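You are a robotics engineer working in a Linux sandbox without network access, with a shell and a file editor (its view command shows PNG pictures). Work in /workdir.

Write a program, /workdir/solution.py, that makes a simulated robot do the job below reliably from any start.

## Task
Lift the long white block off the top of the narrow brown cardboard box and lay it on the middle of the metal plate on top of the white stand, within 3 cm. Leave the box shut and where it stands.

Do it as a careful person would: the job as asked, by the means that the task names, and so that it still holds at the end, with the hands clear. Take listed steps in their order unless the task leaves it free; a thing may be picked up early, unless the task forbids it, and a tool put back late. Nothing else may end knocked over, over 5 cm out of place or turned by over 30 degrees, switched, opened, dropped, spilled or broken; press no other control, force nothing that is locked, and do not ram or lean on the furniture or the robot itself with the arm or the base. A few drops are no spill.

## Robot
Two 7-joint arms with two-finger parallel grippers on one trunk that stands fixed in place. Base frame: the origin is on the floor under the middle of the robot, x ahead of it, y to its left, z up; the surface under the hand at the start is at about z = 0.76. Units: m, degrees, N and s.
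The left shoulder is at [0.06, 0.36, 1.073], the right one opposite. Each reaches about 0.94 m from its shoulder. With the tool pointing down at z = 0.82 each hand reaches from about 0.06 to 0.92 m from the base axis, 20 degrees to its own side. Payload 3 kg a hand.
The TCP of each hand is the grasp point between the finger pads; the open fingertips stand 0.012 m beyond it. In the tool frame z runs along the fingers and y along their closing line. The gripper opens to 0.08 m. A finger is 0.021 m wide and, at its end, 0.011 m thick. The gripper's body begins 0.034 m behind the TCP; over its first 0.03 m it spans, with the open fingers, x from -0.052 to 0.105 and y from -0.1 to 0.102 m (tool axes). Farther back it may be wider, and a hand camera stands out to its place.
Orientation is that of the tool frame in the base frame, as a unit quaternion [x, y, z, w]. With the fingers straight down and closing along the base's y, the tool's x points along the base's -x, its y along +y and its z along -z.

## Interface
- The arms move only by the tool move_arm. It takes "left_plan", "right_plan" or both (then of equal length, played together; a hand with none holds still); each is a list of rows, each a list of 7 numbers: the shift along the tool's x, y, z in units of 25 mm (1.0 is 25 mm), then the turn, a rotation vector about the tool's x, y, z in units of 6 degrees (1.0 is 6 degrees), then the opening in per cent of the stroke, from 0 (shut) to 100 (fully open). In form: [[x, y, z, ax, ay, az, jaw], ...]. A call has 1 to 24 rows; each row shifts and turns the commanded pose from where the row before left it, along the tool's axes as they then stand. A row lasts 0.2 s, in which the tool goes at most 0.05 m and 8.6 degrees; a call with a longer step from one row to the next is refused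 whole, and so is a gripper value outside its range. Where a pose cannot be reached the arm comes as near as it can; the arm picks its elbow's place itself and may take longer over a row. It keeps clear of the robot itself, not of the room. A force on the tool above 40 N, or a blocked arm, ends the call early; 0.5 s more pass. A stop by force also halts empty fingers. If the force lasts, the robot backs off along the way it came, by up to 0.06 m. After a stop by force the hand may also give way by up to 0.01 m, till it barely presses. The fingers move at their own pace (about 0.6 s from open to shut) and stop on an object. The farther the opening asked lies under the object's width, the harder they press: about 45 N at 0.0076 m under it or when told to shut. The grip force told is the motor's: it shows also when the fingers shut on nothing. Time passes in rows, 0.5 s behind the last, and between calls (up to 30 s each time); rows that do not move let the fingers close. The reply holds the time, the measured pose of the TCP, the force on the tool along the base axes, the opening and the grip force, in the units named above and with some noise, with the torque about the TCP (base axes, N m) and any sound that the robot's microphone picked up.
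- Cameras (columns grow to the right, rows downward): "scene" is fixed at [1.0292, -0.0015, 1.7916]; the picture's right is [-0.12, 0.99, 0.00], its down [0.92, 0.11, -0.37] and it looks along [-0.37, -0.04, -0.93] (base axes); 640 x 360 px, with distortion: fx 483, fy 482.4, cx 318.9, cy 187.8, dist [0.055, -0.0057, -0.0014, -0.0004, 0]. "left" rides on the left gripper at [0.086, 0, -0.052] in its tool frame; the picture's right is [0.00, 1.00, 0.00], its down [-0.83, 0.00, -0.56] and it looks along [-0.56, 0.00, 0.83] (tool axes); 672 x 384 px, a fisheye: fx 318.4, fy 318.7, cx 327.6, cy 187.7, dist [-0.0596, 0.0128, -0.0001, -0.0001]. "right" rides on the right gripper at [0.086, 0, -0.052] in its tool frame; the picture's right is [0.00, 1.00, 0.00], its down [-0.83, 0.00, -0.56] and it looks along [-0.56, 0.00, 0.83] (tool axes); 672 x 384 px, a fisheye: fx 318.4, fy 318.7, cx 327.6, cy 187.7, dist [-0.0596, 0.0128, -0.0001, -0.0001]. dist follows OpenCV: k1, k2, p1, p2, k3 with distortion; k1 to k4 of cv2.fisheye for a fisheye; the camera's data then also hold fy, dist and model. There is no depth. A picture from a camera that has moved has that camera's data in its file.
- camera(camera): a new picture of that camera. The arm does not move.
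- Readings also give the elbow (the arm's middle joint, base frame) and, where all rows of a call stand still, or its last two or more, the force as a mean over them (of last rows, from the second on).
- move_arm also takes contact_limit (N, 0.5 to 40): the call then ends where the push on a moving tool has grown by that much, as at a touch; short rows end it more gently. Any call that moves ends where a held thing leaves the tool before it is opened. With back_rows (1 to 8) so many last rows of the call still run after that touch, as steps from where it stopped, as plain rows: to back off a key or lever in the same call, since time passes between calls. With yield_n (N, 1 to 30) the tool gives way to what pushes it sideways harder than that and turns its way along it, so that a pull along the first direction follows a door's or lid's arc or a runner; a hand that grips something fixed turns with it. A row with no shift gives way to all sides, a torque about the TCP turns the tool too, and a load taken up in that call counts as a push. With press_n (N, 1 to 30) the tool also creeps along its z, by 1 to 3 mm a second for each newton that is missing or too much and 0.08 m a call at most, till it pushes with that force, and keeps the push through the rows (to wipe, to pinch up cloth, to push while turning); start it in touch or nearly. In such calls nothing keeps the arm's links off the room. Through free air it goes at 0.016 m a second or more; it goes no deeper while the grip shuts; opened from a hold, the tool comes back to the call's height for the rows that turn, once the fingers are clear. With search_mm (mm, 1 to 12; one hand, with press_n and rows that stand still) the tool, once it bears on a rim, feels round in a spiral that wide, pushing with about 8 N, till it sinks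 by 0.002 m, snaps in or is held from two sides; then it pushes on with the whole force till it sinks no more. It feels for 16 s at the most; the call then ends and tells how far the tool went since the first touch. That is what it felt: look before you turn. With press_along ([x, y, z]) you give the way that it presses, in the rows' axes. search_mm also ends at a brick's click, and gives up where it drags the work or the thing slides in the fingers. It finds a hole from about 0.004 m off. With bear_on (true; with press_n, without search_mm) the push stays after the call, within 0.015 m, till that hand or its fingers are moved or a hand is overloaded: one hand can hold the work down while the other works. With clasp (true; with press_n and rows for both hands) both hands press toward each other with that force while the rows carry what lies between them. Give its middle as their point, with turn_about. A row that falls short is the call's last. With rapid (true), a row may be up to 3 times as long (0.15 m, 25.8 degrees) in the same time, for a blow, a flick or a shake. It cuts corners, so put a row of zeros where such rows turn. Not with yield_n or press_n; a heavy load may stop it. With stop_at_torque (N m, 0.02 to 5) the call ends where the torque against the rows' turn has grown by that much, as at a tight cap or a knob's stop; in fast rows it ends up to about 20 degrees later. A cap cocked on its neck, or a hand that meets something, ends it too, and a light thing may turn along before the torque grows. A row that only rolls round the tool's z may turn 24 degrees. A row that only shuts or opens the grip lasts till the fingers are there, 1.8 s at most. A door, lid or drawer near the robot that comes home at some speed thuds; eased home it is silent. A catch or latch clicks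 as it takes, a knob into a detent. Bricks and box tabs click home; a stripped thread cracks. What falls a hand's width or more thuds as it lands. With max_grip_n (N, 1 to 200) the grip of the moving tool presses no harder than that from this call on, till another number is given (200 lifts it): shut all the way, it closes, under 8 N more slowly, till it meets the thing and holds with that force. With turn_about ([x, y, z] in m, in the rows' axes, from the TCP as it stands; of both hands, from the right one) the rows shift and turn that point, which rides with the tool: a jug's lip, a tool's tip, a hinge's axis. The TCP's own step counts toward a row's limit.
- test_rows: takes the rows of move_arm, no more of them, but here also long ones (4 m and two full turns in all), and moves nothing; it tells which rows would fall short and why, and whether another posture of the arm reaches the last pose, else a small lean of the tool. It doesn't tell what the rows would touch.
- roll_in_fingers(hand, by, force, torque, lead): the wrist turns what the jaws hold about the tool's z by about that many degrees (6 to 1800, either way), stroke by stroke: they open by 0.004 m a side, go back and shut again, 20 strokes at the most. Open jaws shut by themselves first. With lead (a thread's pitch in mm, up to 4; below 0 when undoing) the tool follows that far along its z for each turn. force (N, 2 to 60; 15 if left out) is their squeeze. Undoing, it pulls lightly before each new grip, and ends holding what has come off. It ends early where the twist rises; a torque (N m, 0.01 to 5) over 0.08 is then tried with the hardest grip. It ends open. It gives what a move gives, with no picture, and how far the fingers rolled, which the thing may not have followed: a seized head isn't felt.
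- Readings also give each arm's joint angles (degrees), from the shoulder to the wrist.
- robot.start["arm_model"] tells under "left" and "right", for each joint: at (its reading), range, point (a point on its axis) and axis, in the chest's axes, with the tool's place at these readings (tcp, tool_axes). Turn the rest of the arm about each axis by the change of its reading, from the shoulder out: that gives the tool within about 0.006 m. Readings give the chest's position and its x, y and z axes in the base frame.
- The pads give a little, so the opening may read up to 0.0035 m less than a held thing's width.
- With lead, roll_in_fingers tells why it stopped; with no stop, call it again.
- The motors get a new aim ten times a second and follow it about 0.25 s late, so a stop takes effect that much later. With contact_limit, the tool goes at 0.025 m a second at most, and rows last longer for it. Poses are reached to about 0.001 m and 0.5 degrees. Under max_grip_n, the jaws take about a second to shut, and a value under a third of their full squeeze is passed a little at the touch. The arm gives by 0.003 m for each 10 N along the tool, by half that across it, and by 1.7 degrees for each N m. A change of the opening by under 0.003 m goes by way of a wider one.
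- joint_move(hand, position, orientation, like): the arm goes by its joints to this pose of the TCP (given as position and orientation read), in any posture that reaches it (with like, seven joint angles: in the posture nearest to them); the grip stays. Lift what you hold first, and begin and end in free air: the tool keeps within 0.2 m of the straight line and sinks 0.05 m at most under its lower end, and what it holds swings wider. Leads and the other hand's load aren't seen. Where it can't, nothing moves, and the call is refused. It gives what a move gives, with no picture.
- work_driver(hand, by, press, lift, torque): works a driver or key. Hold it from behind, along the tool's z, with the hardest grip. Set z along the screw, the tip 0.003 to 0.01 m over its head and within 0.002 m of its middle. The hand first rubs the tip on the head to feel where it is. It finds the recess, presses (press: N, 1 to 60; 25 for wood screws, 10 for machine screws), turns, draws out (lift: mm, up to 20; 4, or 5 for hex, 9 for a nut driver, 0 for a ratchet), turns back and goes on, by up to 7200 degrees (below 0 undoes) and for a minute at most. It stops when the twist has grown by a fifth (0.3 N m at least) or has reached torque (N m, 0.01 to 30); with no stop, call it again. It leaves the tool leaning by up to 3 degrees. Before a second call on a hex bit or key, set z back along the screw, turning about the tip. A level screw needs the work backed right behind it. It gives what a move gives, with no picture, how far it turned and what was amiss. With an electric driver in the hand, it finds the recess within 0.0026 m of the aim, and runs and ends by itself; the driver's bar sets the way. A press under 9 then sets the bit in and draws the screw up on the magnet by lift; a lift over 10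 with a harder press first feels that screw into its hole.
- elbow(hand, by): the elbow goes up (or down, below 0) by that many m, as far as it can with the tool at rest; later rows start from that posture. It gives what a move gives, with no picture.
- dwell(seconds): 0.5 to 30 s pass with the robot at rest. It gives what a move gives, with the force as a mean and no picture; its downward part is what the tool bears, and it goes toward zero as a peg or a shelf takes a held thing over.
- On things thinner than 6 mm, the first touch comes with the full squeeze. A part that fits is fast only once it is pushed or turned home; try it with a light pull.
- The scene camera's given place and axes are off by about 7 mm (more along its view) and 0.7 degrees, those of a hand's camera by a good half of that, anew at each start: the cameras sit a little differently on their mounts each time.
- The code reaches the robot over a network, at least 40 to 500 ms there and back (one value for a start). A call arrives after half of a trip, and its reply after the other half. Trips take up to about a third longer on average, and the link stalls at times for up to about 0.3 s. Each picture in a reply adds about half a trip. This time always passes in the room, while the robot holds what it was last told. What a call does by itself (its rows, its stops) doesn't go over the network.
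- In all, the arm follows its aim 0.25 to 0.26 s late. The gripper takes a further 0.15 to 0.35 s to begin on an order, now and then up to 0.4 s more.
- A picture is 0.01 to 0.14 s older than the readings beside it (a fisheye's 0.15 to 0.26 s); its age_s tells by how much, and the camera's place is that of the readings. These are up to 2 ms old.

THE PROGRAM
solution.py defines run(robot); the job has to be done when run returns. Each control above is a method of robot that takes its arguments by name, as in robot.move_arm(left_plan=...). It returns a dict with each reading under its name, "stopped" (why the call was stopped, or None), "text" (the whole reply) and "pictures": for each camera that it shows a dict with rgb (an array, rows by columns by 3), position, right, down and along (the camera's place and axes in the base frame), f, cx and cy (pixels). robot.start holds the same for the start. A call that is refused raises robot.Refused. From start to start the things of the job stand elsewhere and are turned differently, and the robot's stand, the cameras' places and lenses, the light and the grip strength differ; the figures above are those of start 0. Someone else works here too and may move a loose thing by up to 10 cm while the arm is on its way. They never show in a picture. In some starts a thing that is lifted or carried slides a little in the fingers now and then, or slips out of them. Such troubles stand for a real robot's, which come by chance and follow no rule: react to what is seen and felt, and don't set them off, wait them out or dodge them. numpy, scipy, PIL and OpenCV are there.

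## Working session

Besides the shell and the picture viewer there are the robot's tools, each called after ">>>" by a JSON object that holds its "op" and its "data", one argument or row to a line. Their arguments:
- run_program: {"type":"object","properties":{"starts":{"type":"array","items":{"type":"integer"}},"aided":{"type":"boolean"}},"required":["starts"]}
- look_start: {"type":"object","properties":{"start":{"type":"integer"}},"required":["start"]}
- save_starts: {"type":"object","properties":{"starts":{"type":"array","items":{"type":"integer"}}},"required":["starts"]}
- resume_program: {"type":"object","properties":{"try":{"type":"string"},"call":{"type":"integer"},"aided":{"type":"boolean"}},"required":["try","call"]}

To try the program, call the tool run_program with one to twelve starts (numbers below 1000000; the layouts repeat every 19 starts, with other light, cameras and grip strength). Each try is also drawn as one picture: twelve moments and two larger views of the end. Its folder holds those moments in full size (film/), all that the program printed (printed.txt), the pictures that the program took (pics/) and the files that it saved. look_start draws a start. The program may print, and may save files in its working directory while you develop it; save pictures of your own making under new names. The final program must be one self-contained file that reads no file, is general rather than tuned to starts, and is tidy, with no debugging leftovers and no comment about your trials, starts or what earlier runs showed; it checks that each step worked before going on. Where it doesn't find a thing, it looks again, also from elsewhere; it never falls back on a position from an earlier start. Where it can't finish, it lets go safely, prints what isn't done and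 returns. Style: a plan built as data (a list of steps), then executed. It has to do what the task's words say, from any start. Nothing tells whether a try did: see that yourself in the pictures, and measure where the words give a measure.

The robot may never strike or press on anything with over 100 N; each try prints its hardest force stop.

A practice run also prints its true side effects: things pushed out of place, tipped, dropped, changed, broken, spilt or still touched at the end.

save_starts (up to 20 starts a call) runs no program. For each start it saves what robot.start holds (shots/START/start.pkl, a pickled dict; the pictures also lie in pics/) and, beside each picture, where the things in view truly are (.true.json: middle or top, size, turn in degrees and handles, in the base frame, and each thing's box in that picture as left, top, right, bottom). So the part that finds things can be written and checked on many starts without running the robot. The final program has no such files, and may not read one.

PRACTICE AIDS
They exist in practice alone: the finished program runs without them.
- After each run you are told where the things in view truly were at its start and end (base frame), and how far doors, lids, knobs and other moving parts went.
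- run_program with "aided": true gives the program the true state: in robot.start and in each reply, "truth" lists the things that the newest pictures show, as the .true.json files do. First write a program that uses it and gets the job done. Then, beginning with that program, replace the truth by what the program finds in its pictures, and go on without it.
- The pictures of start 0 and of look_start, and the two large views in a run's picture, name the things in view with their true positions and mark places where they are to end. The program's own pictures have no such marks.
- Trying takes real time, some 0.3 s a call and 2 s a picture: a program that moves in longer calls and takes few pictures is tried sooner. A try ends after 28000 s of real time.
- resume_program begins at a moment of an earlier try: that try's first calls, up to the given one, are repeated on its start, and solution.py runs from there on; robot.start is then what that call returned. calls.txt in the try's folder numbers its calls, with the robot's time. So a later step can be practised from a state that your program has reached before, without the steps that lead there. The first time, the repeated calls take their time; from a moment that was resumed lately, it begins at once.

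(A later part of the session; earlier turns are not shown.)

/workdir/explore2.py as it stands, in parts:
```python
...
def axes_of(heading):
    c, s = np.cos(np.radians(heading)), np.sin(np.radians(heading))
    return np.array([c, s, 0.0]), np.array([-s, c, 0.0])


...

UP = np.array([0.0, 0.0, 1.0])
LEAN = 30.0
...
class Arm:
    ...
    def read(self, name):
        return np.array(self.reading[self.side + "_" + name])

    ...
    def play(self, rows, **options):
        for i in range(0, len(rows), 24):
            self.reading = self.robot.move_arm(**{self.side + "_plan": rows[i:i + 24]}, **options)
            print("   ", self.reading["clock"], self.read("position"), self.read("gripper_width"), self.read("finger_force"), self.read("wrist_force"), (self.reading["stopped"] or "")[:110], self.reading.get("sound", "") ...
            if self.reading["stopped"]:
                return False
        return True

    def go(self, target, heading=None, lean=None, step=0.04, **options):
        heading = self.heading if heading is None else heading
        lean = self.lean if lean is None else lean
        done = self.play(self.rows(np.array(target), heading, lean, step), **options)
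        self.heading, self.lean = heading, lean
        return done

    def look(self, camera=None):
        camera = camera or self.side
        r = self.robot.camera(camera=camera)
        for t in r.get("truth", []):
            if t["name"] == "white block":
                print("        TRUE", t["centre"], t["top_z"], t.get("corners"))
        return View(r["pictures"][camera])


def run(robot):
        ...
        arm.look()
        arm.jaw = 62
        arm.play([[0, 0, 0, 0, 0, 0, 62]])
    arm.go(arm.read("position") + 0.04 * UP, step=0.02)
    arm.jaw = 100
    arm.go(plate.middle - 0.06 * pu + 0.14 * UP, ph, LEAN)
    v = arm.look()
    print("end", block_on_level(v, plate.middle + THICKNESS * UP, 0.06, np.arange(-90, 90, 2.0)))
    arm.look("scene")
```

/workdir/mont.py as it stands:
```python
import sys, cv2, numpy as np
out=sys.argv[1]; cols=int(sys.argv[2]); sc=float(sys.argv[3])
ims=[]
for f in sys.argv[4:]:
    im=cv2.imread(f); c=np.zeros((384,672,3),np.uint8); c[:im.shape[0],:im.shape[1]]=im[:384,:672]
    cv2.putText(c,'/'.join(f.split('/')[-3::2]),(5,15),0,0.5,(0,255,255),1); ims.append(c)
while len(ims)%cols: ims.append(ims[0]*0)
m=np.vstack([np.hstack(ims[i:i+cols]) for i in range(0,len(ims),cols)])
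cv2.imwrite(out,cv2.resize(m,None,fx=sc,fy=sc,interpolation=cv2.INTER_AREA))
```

>>> {"op": "run_program", "data": {
  "starts": [0,1,2,11],
  "aided": true
}}

```text
start 0: the program ran to its end; ended at 36 s after 27 calls; force stops 0; side effects: none; picture: runs/006_start0/film.png
truly, at the start (base frame, m): white block middle [0.705, 0.092, 0.883]; mounting plate top [0.9, -0.09, 0.928], turned -90.0 degrees; cardboard box lid middle [0.661, 0.105, 0.874], turned to -0.0 degrees (shut 0.0, open 150.0); yellow sticky flag middle [0.535, -0.102, 0.777], turned 85.0 degrees; yellow sticky flag middle [0.599, -0.119, 0.779], turned 178.0 degrees; black board middle [0.634, -0.127, 0.768], turned -92.0 degrees; cardboard box middle [0.657, 0.105, 0.816], turned -93.0 degrees
truly, at the end (base frame, m): white block middle [0.894, -0.088, 0.936]; mounting plate top [0.9, -0.09, 0.928], turned -90.0 degrees; white stand middle [0.958, -0.095, 0.844], turned -90.0 degrees; control box middle [0.88, -0.098, 0.798], turned -90.0 degrees; cardboard box lid middle [0.661, 0.105, 0.874], turned to -0.0 degrees (shut 0.0, open 150.0); grey link plate middle [0.98, -0.307, 0.823], turned -109.0 degrees; pink relay middle [0.911, -0.316, 0.792], turned -72.0 degrees; servo lead middle [0.95, -0.331, 0.815]; servo lead middle [0.945, -0.333, 0.812]; servo plug middle [0.921, -0.353, 0.815], turned -84.0 degrees; black board middle [0.634, -0.127, 0.768], turned -92.0 degrees; black servo middle [0.955, -0.298, 0.781], turned -84.0 degrees; black heat sink middle [0.921, -0.349, 0.788], turned -84.0 degrees; yellow sticky flag middle [0.599, -0.119, 0.779], turned 178.0 degrees; cardboard box middle [0.657, 0.105, 0.816], turned -93.0 degrees; grey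 gearbox middle [1.025, -0.306, 0.796], turned -109.0 degrees
truly, parts that move: cardboard box lid turns from 0 (shut) to 150 (open) degrees: -0 at the start, -0 to -0 on the way, -0 at the end; home button slides from 0 (shut) to 2 (open) mm: -0 at the start, -0 to -0 on the way, -0 at the end; clear button slides from 0 (shut) to 2 (open) mm: -0 at the start, -0 to -0 on the way, -0 at the end; control box power switch turns from -9 (shut) to 9 (open) degrees: 9 at the start, 9 to 9 on the way, 9 at the end; self test button slides from 0 (shut) to 2 (open) mm: -0 at the start, -0 to -0 on the way, -0 at the end
0913 0.9496] 0.05 0.1 [-0.5  0.9 -0.3]   []
        TRUE [0.705, 0.092, 0.883] 0.891 [[0.764, 0.101, 0.883], [0.647, 0.106, 0.883], [0.646, 0.082, 0.883], [0.763, 0.077, 0.883]]
bars [Sighting(middle=array([0.70358123, 0.09144918, 0.89785183]), heading=177.77440643310547, score=11), Sighting(middle=array([0.72491464, 0.09177329, 0.80101256]), heading=177.57200622558594, score=1)]
    15.4 [0.6815 0.0922 0.949 ] 0.05 0.0 [0.5 1.1 0.5]   []
        TRUE [0.705, 0.092, 0.883] 0.891 [[0.764, 0.101, 0.883], [0.647, 0.106, 0.883], [0.646, 0.082, 0.883], [0.763, 0.077, 0.883]]
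bars [Sighting(middle=array([0.70392855, 0.09147531, 0.898494  ]), heading=177.61598205566406, score=11)]
    16.4 [0.6813 0.0932 0.9182] 0.05 0.1 [ 0.1  1.1 -0.5]   []
    18.7 [0.6826 0.0914 0.8905] 0.05 0.0 [0.5 0.2 1. ] stopped in row 7 (right hand): the force on the tool changed by as much as was asked; the commanded pose now l  []
    19.5 [0.6824 0.0913 0.8917] 0.05 0.0 [ 0.4  0.8 -0.6]   []
        TRUE [0.705, 0.092, 0.883] 0.891 [[0.765, 0.101, 0.883], [0.647, 0.106, 0.883], [0.646, 0.082, 0.883], [0.763, 0.077, 0.883]]
    22.5 [0.6825 0.0913 0.8919] 0.0233 5.5 [-1.   0.2 -1. ]   []
    24.3 [0.6824 0.0913 0.9945] 0.0233 5.5 [ 0.5 -0.1 -0.2]   []
        TRUE [0.705, 0.09, 0.986] 0.994 [[0.764, 0.1, 0.985], [0.647, 0.105, 0.979], [0.646, 0.081, 0.994], [0.763, 0.076, 0.993]]
    27.3 [ 0.8748 -0.0958  0.9972] 0.0233 5.2 [ 0.6 -1.2 -0.4]   []
        TRUE [0.897, -0.088, 0.988] 0.996 [[0.956, -0.081, 0.988], [0.948, -0.058, 0.995], [0.837, -0.096, 0.996], [0.845, -0.119, 0.981]]
    31.1 [ 0.8721 -0.0962  0.9447] 0.0233 5.7 [ 0.2  0.1 -0.5] stopped in row 14 (right hand): the force on the tool changed by as much as was asked; the commanded pose now   []
        TRUE [0.894, -0.088, 0.936] 0.944 [[0.953, -0.08, 0.936], [0.945, -0.057, 0.929], [0.834, -0.097, 0.944], [0.843, -0.119, 0.944]]
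    32.3 [ 0.8721 -0.0962  0.9446] 0.0492 0.1 [ 0.5 -0.4 -0.1]   []
    33.4 [ 0.8729 -0.0971  0.9841] 0.0492 0.1 [ 0.3 -0.2 -0.9]   []
    35.1 [ 0.8367 -0.1079  1.0815] 0.0798 0.1 [ 0.4 -0.2  0.5]   []
        TRUE [0.894, -0.088, 0.936] 0.944 [[0.953, -0.08, 0.936], [0.945, -0.057, 0.936], [0.835, -0.097, 0.936], [0.843, -0.119, 0.936]]
end Sighting(middle=array([ 0.89081632, -0.08910916,  0.9560394 ]), heading=np.float64(20.0), score=np.float32(0.6256302))
        TRUE [0.894, -0.088, 0.936] 0.944 [[0.953, -0.08, 0.936], [0.945, -0.057, 0.936], [0.835, -0.097, 0.936], [0.843, -0.119, 0.936]]

start 1: the program ran to its end; ended at 38 s after 27 calls; force stops 0; side effects: none; picture: runs/006_start1/film.png
truly, at the start (base frame, m): white block middle [0.615, 0.084, 0.883]; mounting plate top [0.9, -0.09, 0.928], turned -90.0 degrees; cardboard box lid middle [0.661, 0.105, 0.874], turned to -0.0 degrees (shut 0.0, open 150.0); cardboard box middle [0.657, 0.105, 0.816], turned -93.0 degrees; usb lead middle [0.666, 0.254, 0.764]; yellow sticky flag middle [0.535, -0.102, 0.777], turned 85.0 degrees; yellow sticky flag middle [0.599, -0.119, 0.779], turned 178.0 degrees; black board middle [0.634, -0.127, 0.768], turned -92.0 degrees; data lead middle [0.767, 0.192, 0.766]; yellow sticky flag middle [0.574, -0.368, 0.76], turned 138.0 degrees
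truly, at the end (base frame, m): white block middle [0.894, -0.089, 0.936]; mounting plate top [0.9, -0.09, 0.928], turned -90.0 degrees; white stand middle [0.958, -0.095, 0.844], turned -90.0 degrees; control box middle [0.88, -0.098, 0.798], turned -90.0 degrees; cardboard box lid middle [0.661, 0.105, 0.874], turned to -0.0 degrees (shut 0.0, open 150.0); grey link plate middle [0.98, -0.307, 0.823], turned -109.0 degrees; pink relay middle [0.911, -0.316, 0.792], turned -72.0 degrees; servo lead middle [0.95, -0.331, 0.815]; servo lead middle [0.945, -0.333, 0.812]; servo plug middle [0.921, -0.353, 0.815], turned -84.0 degrees; black servo middle [0.955, -0.298, 0.781], turned -84.0 degrees; black board middle [0.634, -0.127, 0.768], turned -92.0 degrees; black heat sink middle [0.921, -0.349, 0.788], turned -84.0 degrees; yellow sticky flag middle [0.599, -0.119, 0.779], turned 178.0 degrees; cardboard box middle [0.657, 0.105, 0.816], turned -93.0 degrees; grey gearbox middle [1.025, -0.306, 0.796], turned -109.0 degrees
truly, parts that move: cardboard box lid turns from 0 (shut) to 150 (open) degrees: -0 at the start, -0 to -0 on the way, -0 at the end; self test button slides from 0 (shut) to 2 (open) mm: -0 at the start, -0 to -0 on the way, -0 at the end; home button slides from 0 (shut) to 2 (open) mm: -0 at the start, -0 to -0 on the way, -0 at the end; clear button slides from 0 (shut) to 2 (open) mm: -0 at the start, -0 to -0 on the way, -0 at the end; control box power switch turns from -9 (shut) to 9 (open) degrees: 9 at the start, 9 to 9 on the way, 9 at the end
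array([0.61684046, 0.08375214, 0.89039043]), heading=177.58628845214844, score=12)]
    16.2 [0.5933 0.0836 0.942 ] 0.05 0.1 [-0.3  0.7  0.2]   []
        TRUE [0.615, 0.084, 0.883] 0.891 [[0.674, 0.093, 0.883], [0.557, 0.098, 0.883], [0.556, 0.074, 0.883], [0.673, 0.069, 0.883]]
bars [Sighting(middle=array([0.61695309, 0.08394213, 0.89021827]), heading=177.56785583496094, score=13)]
    17.2 [0.5958 0.0841 0.9407] 0.05 0.1 [ 0.5  0.3 -0.8]   []
        TRUE [0.615, 0.084, 0.883] 0.891 [[0.674, 0.093, 0.883], [0.557, 0.098, 0.883], [0.556, 0.074, 0.883], [0.673, 0.069, 0.883]]
bars [Sighting(middle=array([0.6176399 , 0.08331306, 0.88958993]), heading=177.53173065185547, score=13)]
    18.5 [0.5934 0.0837 0.9106] 0.05 0.1 [-0.4  0.6  0.2]   []
    20.6 [0.5963 0.0847 0.8906] 0.05 0.0 [-0.2 -0.3 -0.1] stopped in row 7 (right hand): the force on the tool changed by as much as was asked; the commanded pose now l  []
    21.4 [0.5973 0.0836 0.892 ] 0.05 0.1 [-0.1  0.1 -0.1]   []
        TRUE [0.615, 0.084, 0.883] 0.891 [[0.674, 0.093, 0.883], [0.557, 0.098, 0.883], [0.556, 0.074, 0.883], [0.673, 0.069, 0.883]]
    24.5 [0.5967 0.0838 0.892 ] 0.023 5.2 [ 0.   0.3 -1.2]   []
    26.1 [0.5962 0.0825 0.9814] 0.0229 5.4 [-0.1  0.2  0.2]   []
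        TRUE [0.614, 0.082, 0.972] 0.981 [[0.673, 0.092, 0.972], [0.556, 0.096, 0.98], [0.555, 0.072, 0.973], [0.673, 0.068, 0.98]]
    29.9 [ 0.8785 -0.0945  0.9788] 0.0229 5.1 [0.  0.3 0.1]   []
        TRUE [0.896, -0.089, 0.969] 0.978 [[0.955, -0.081, 0.976], [0.947, -0.058, 0.976], [0.836, -0.097, 0.962], [0.844, -0.12, 0.962]]
    33.1 [ 0.876  -0.095   0.9448] 0.0232 5.5 [0.6 0.2 0.1] stopped in row 11 (right hand): the force on the tool changed by as much as was asked; the commanded pose now   []
        TRUE [0.893, -0.089, 0.936] 0.944 [[0.953, -0.081, 0.936], [0.945, -0.058, 0.936], [0.834, -0.097, 0.944], [0.842, -0.12, 0.936]]
    34.5 [ 0.876  -0.095   0.9448] 0.05 0.1 [-0.8 -0.9  1.4]   []
    35.7 [ 0.8769 -0.0948  0.9847] 0.05 0.0 [-0.4  0.1  0.1]   []
    37.1 [ 0.8381 -0.1097  1.066 ] 0.0803 0.2 [-0.5  0.5  0.6]   []
        TRUE [0.894, -0.089, 0.936] 0.944 [[0.953, -0.081, 0.936], [0.945, -0.058, 0.936], [0.834, -0.097, 0.936], [0.842, -0.12, 0.936]]
end Sighting(middle=array([ 0.89571629, -0.08764108,  0.94307773]), heading=np.float64(20.0), score=np.float32(0.70247734))
        TRUE [0.894, -0.089, 0.936] 0.944 [[0.953, -0.081, 0.936], [0.945, -0.058, 0.936], [0.834, -0.097, 0.936], [0.842, -0.12, 0.936]]

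start 2: the program ran to its end; ended at 41 s after 27 calls; force stops 0; side effects: none; picture: runs/006_start2/film.png
truly, at the start (base frame, m): white block middle [0.618, 0.079, 0.883]; mounting plate top [0.9, -0.14, 0.928], turned -90.0 degrees; cardboard box lid middle [0.661, 0.055, 0.874], turned to -0.0 degrees (shut 0.0, open 150.0); flat usb plug middle [0.516, 0.356, 0.764], turned -5.0 degrees; cardboard box middle [0.657, 0.055, 0.816], turned -93.0 degrees; usb lead middle [0.666, 0.204, 0.764]; data plug middle [0.612, 0.356, 0.764], turned 30.0 degrees; yellow sticky flag middle [0.599, -0.169, 0.779], turned 178.0 degrees; yellow sticky flag middle [0.535, -0.152, 0.777], turned 85.0 degrees
truly, at the end (base frame, m): white block middle [0.896, -0.134, 0.936]; mounting plate top [0.9, -0.14, 0.928], turned -90.0 degrees; white stand middle [0.958, -0.145, 0.844], turned -90.0 degrees; control box middle [0.88, -0.148, 0.798], turned -90.0 degrees; cardboard box lid middle [0.661, 0.055, 0.874], turned to -0.0 degrees (shut 0.0, open 150.0); grey link plate middle [0.98, -0.356, 0.823], turned -109.0 degrees; pink relay middle [0.911, -0.366, 0.792], turned -72.0 degrees; black board middle [0.634, -0.176, 0.768], turned -92.0 degrees; servo lead middle [0.95, -0.381, 0.815]; servo lead middle [0.945, -0.383, 0.812]; servo plug middle [0.921, -0.403, 0.815], turned -84.0 degrees; black servo middle [0.955, -0.348, 0.781], turned -84.0 degrees; cardboard box middle [0.657, 0.055, 0.816], turned -93.0 degrees; yellow sticky flag middle [0.599, -0.169, 0.779], turned 178.0 degrees; black heat sink middle [0.921, -0.399, 0.788], turned -84.0 degrees; grey gearbox middle [1.025, -0.356, 0.796], turned -109.0 degrees
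truly, parts that move: cardboard box lid turns from 0 (shut) to 150 (open) degrees: -0 at the start, -0 to -0 on the way, -0 at the end; self test button slides from 0 (shut) to 2 (open) mm: -0 at the start, -0 to -0 on the way, -0 at the end; home button slides from 0 (shut) to 2 (open) mm: -0 at the start, -0 to -0 on the way, -0 at the end; clear button slides from 0 (shut) to 2 (open) mm: -0 at the start, -0 to -0 on the way, -0 at the end; control box power switch turns from -9 (shut) to 9 (open) degrees: 9 at the start, 9 to 9 on the way, 9 at the end
9, 0.883], [0.56, 0.094, 0.883], [0.559, 0.069, 0.883], [0.676, 0.065, 0.883]]
bars [Sighting(middle=array([0.61440634, 0.08550022, 0.89353699]), heading=178.05706024169922, score=10), Sighting(middle=array([0.63338498, 0.08500418, 0.80670992]), heading=178.07801055908203, score=1)]
    18.2 [0.5925 0.087  0.9443] 0.0501 0.2 [ 0.5 -0.6 -0.8]   []
        TRUE [0.618, 0.079, 0.883] 0.891 [[0.677, 0.089, 0.883], [0.56, 0.094, 0.883], [0.559, 0.069, 0.883], [0.676, 0.065, 0.883]]
bars [Sighting(middle=array([0.6141232 , 0.08586062, 0.89381909]), heading=177.99065399169922, score=11), Sighting(middle=array([0.63405474, 0.08464505, 0.80227268]), heading=178.02940368652344, score=1)]
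    19.5 [0.5921 0.0871 0.9137] 0.0501 0.0 [-0.7  0.3  0.6]   []
    21.8 [0.5916 0.0859 0.8905] 0.0501 0.0 [-0.6  0.2  0.4] stopped in row 7 (right hand): the force on the tool changed by as much as was asked; the commanded pose now l  []
    22.7 [0.592  0.0859 0.8928] 0.0501 0.0 [-0.4 -1.   0.2]   []
        TRUE [0.618, 0.079, 0.883] 0.891 [[0.677, 0.089, 0.883], [0.56, 0.094, 0.883], [0.559, 0.069, 0.883], [0.676, 0.065, 0.883]]
    25.9 [0.5919 0.0859 0.8927] 0.0228 6.8 [0.  0.  0.9]   []
    27.6 [0.5919 0.0855 0.9832] 0.0228 6.5 [0.2 0.5 0.1]   []
        TRUE [0.619, 0.084, 0.974] 0.982 [[0.678, 0.093, 0.981], [0.561, 0.099, 0.981], [0.56, 0.075, 0.981], [0.677, 0.069, 0.974]]
    31.7 [ 0.8682 -0.1388  0.9853] 0.0228 6.8 [-0.6  1.1 -0.5]   []
        TRUE [0.894, -0.133, 0.975] 0.983 [[0.954, -0.13, 0.975], [0.948, -0.107, 0.975], [0.835, -0.136, 0.983], [0.84, -0.159, 0.983]]
    35.2 [ 0.8698 -0.1406  0.9456] 0.0228 6.5 [0.  0.2 0.5] stopped in row 12 (right hand): the force on the tool changed by as much as was asked; the commanded pose now   []
        TRUE [0.896, -0.134, 0.936] 0.944 [[0.956, -0.131, 0.936], [0.95, -0.108, 0.944], [0.836, -0.137, 0.944], [0.842, -0.16, 0.929]]
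    36.8 [ 0.8698 -0.1406  0.9455] 0.0494 0.0 [-1.2  0.8 -0.6]   []
    38.1 [ 0.8698 -0.1404  0.9841] 0.0494 0.0 [ 0.2 -0.7 -0.4]   []
    39.4 [ 0.8323 -0.1496  1.0684] 0.0796 0.1 [ 0.6 -0.4 -1.5]   []
        TRUE [0.896, -0.134, 0.936] 0.944 [[0.956, -0.131, 0.936], [0.95, -0.108, 0.936], [0.836, -0.137, 0.936], [0.842, -0.16, 0.936]]
end Sighting(middle=array([ 0.89011813, -0.12698729,  0.94566818]), heading=np.float64(14.0), score=np.float32(0.6619127))
        TRUE [0.896, -0.134, 0.936] 0.944 [[0.956, -0.131, 0.936], [0.95, -0.108, 0.936], [0.836, -0.137, 0.936], [0.842, -0.16, 0.936]]

start 11: the program ran to its end; ended at 40 s after 27 calls; force stops 0; side effects: none; picture: runs/006_start11/film.png
truly, at the start (base frame, m): white block middle [0.634, 0.188, 0.883]; mounting plate top [0.9, 0.01, 0.928], turned -90.0 degrees; cardboard box lid middle [0.661, 0.205, 0.874], turned to -0.0 degrees (shut 0.0, open 150.0); cardboard box middle [0.657, 0.205, 0.816], turned -93.0 degrees; yellow sticky flag middle [0.574, -0.268, 0.76], turned 138.0 degrees; flat usb plug middle [0.516, 0.506, 0.764], turned -5.0 degrees; yellow sticky flag middle [0.535, -0.002, 0.777], turned 85.0 degrees; yellow sticky flag middle [0.599, -0.019, 0.779], turned 178.0 degrees; usb lead middle [0.666, 0.354, 0.764]
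truly, at the end (base frame, m): white block middle [0.898, 0.014, 0.936]; mounting plate top [0.9, 0.01, 0.928], turned -90.0 degrees; white stand middle [0.958, 0.005, 0.844], turned -90.0 degrees; control box middle [0.88, 0.002, 0.798], turned -90.0 degrees; cardboard box lid middle [0.661, 0.205, 0.874], turned to -0.0 degrees (shut 0.0, open 150.0); cardboard box middle [0.657, 0.205, 0.816], turned -93.0 degrees; black board middle [0.634, -0.026, 0.768], turned -92.0 degrees; grey link plate middle [0.98, -0.206, 0.823], turned -109.0 degrees; supply lead middle [0.918, 0.249, 0.767]; pink relay middle [0.911, -0.216, 0.792], turned -72.0 degrees; servo lead middle [0.95, -0.231, 0.815]; yellow sticky flag middle [0.599, -0.019, 0.779], turned 178.0 degrees; servo lead middle [0.945, -0.233, 0.812]; black servo middle [0.955, -0.198, 0.781], turned -84.0 degrees; servo plug middle [0.921, -0.253, 0.815], turned -84.0 degrees; data lead middle [0.767, 0.293, 0.766]
truly, parts that move: cardboard box lid turns from 0 (shut) to 150 (open) degrees: -0 at the start, -0 to -0 on the way, -0 at the end; self test button slides from 0 (shut) to 2 (open) mm: -0 at the start, -0 to -0 on the way, -0 at the end; home button slides from 0 (shut) to 2 (open) mm: -0 at the start, -0 to -0 on the way, -0 at the end; clear button slides from 0 (shut) to 2 (open) mm: -0 at the start, -0 to -0 on the way, -0 at the end; control box power switch turns from -9 (shut) to 9 (open) degrees: 9 at the start, 9 to 9 on the way, 9 at the end
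hting(middle=array([0.63207977, 0.19496514, 0.88334178]), heading=177.84529876708984, score=10)]
    17.8 [0.6097 0.1963 0.931 ] 0.0497 0.0 [-0.5 -0.4 -0.3]   []
        TRUE [0.634, 0.188, 0.883] 0.891 [[0.693, 0.198, 0.883], [0.576, 0.202, 0.883], [0.575, 0.178, 0.883], [0.692, 0.173, 0.883]]
bars [Sighting(middle=array([0.63337562, 0.19336576, 0.881708  ]), heading=177.9148941040039, score=11)]
    19.0 [0.6121 0.1943 0.9308] 0.0497 0.1 [ 0.5  0.8 -0.8]   []
        TRUE [0.634, 0.188, 0.883] 0.891 [[0.693, 0.198, 0.883], [0.576, 0.202, 0.883], [0.575, 0.178, 0.883], [0.692, 0.173, 0.883]]
bars [Sighting(middle=array([0.6331544 , 0.19280889, 0.88190101]), heading=177.8301544189453, score=10)]
    20.2 [0.6102 0.1938 0.903 ] 0.0497 0.1 [-0.7 -0.2  0.3]   []
    21.9 [0.6111 0.1944 0.8906] 0.0497 0.0 [ 0.4 -0.3 -0.1] stopped in row 5 (left hand): the force on the tool changed by as much as was asked; the commanded pose now li  []
    22.8 [0.6105 0.1943 0.892 ] 0.0497 0.0 [ 0.5 -0.2 -0.7]   []
        TRUE [0.634, 0.188, 0.883] 0.891 [[0.693, 0.198, 0.883], [0.576, 0.202, 0.883], [0.575, 0.178, 0.883], [0.692, 0.173, 0.883]]
    26.7 [0.6106 0.1938 0.8925] 0.0225 6.6 [ 0.8 -0.3  0.6]   []
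    28.4 [0.6098 0.192  0.9732] 0.0225 6.3 [ 0.  -0.1  0. ]   []
        TRUE [0.634, 0.191, 0.964] 0.972 [[0.693, 0.199, 0.964], [0.576, 0.207, 0.956], [0.574, 0.183, 0.971], [0.691, 0.175, 0.964]]
    31.9 [0.876  0.0255 0.9752] 0.0225 7.1 [-0.4  0.6  0. ]   []
        TRUE [0.898, 0.015, 0.966] 0.974 [[0.956, 0.001, 0.973], [0.85, 0.051, 0.966], [0.839, 0.029, 0.973], [0.945, -0.021, 0.958]]
    34.7 [0.8759 0.0233 0.945 ] 0.0225 6.9 [-0.3  0.1  0.3] stopped in row 9 (left hand): the force on the tool changed by as much as was asked; the commanded pose now li  []
        TRUE [0.898, 0.013, 0.936] 0.944 [[0.956, 0.0, 0.944], [0.85, 0.049, 0.929], [0.839, 0.027, 0.944], [0.946, -0.022, 0.929]]
    36.4 [0.8759 0.0232 0.945 ] 0.0495 0.1 [ 0.2 -0.7  0. ]   []
    37.7 [0.8775 0.0231 0.9845] 0.0495 0.0 [-0.2 -0.4  0.5]   []
    38.9 [0.8403 0.0383 1.0567] 0.0798 0.0 [-0.3  0.6 -0.6]   []
        TRUE [0.898, 0.014, 0.936] 0.944 [[0.956, 0.001, 0.936], [0.849, 0.049, 0.936], [0.839, 0.027, 0.936], [0.946, -0.021, 0.936]]
end Sighting(middle=array([0.89815427, 0.05274676, 0.93466206]), heading=np.float64(18.0), score=np.float32(0.24711746))
        TRUE [0.898, 0.014, 0.936] 0.944 [[0.956, 0.001, 0.936], [0.849, 0.049, 0.936], [0.839, 0.027, 0.936], [0.946, -0.021, 0.936]]
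```

```bash
cd /workdir; python3 mont.py z.png 2 1 $(for s in 0 1 2; do ls runs/006_start$s/pics/*right.png | tail -1; done) $(ls runs/006_start11/pics/*left.png | tail -1); grep plate runs/006_start11/printed.txt
```

```text
plate Sighting(middle=array([0.90317642, 0.00280331, 0.92020718]), heading=np.float64(-0.2962430666919656), score=np.float64(9.270532622228531))
plate Sighting(middle=array([0.89660613, 0.01544256, 0.91866206]), heading=np.float64(0.22957631059582034), score=np.float64(9.345287741008178))
```

View /workdir/z.png

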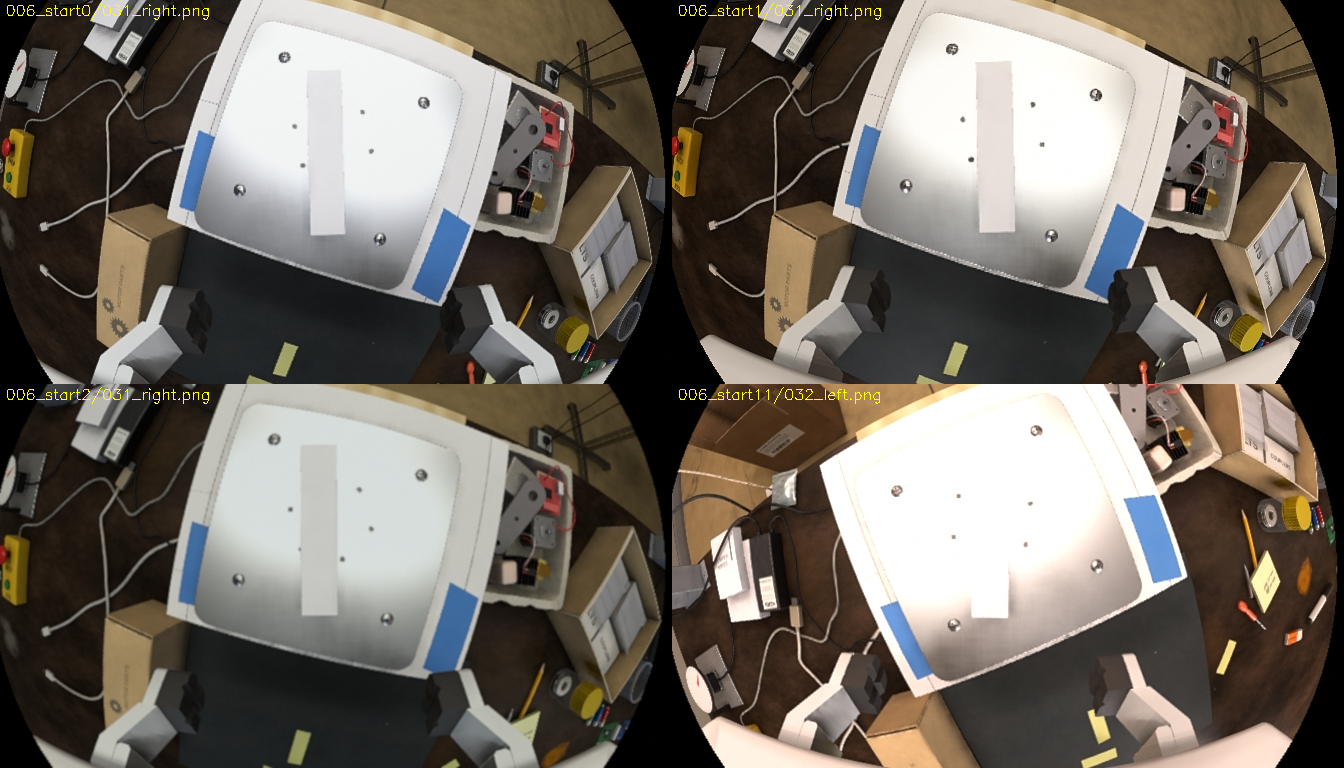

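```bash
cd /workdir; python3 - <<'E'
s=open('explore2.py').read()
s=s.replace('UP = np.array([0.0, 0.0, 1.0])','''_say = print
def print(*a):
    with open("log.txt", "a") as f:
        _say(*a, file=f)
UP = np.array([0.0, 0.0, 1.0])''')
s=s.replace('''print("        TRUE", t["centre"], t["top_z"], t.get("corners"))''','''print("        TRUE", t["centre"], t["top_z"])''')
s=s.replace('''(self.reading["stopped"] or "")[:110], self.reading.get("sound", ""), [l for l in self.reading["text"].split("\\n") if ":" not in l or "sound" in l or "hear" in l])''','''(self.reading["stopped"] or "")[:140], [l for l in self.reading["text"].split("\\n") if not l.startswith(("left", "right", "chest", "clock", "stopped"))], [t["centre"] for t in self.reading.get("truth", []) if t["name"] == "white block"])''')
s=s.replace('''    arm.look("scene")
''','''    for sgn in (1,-1):
        arm.go(plate.middle - 0.09 * pu + 0.13 * UP + sgn * 0.13 * axes_of(ph)[1])
        arm.look()
    arm.look("scene")
''')
open('solution.py','w').write(s); open('explore2.py','w').write(s)
E
```

```text
(no output)
```

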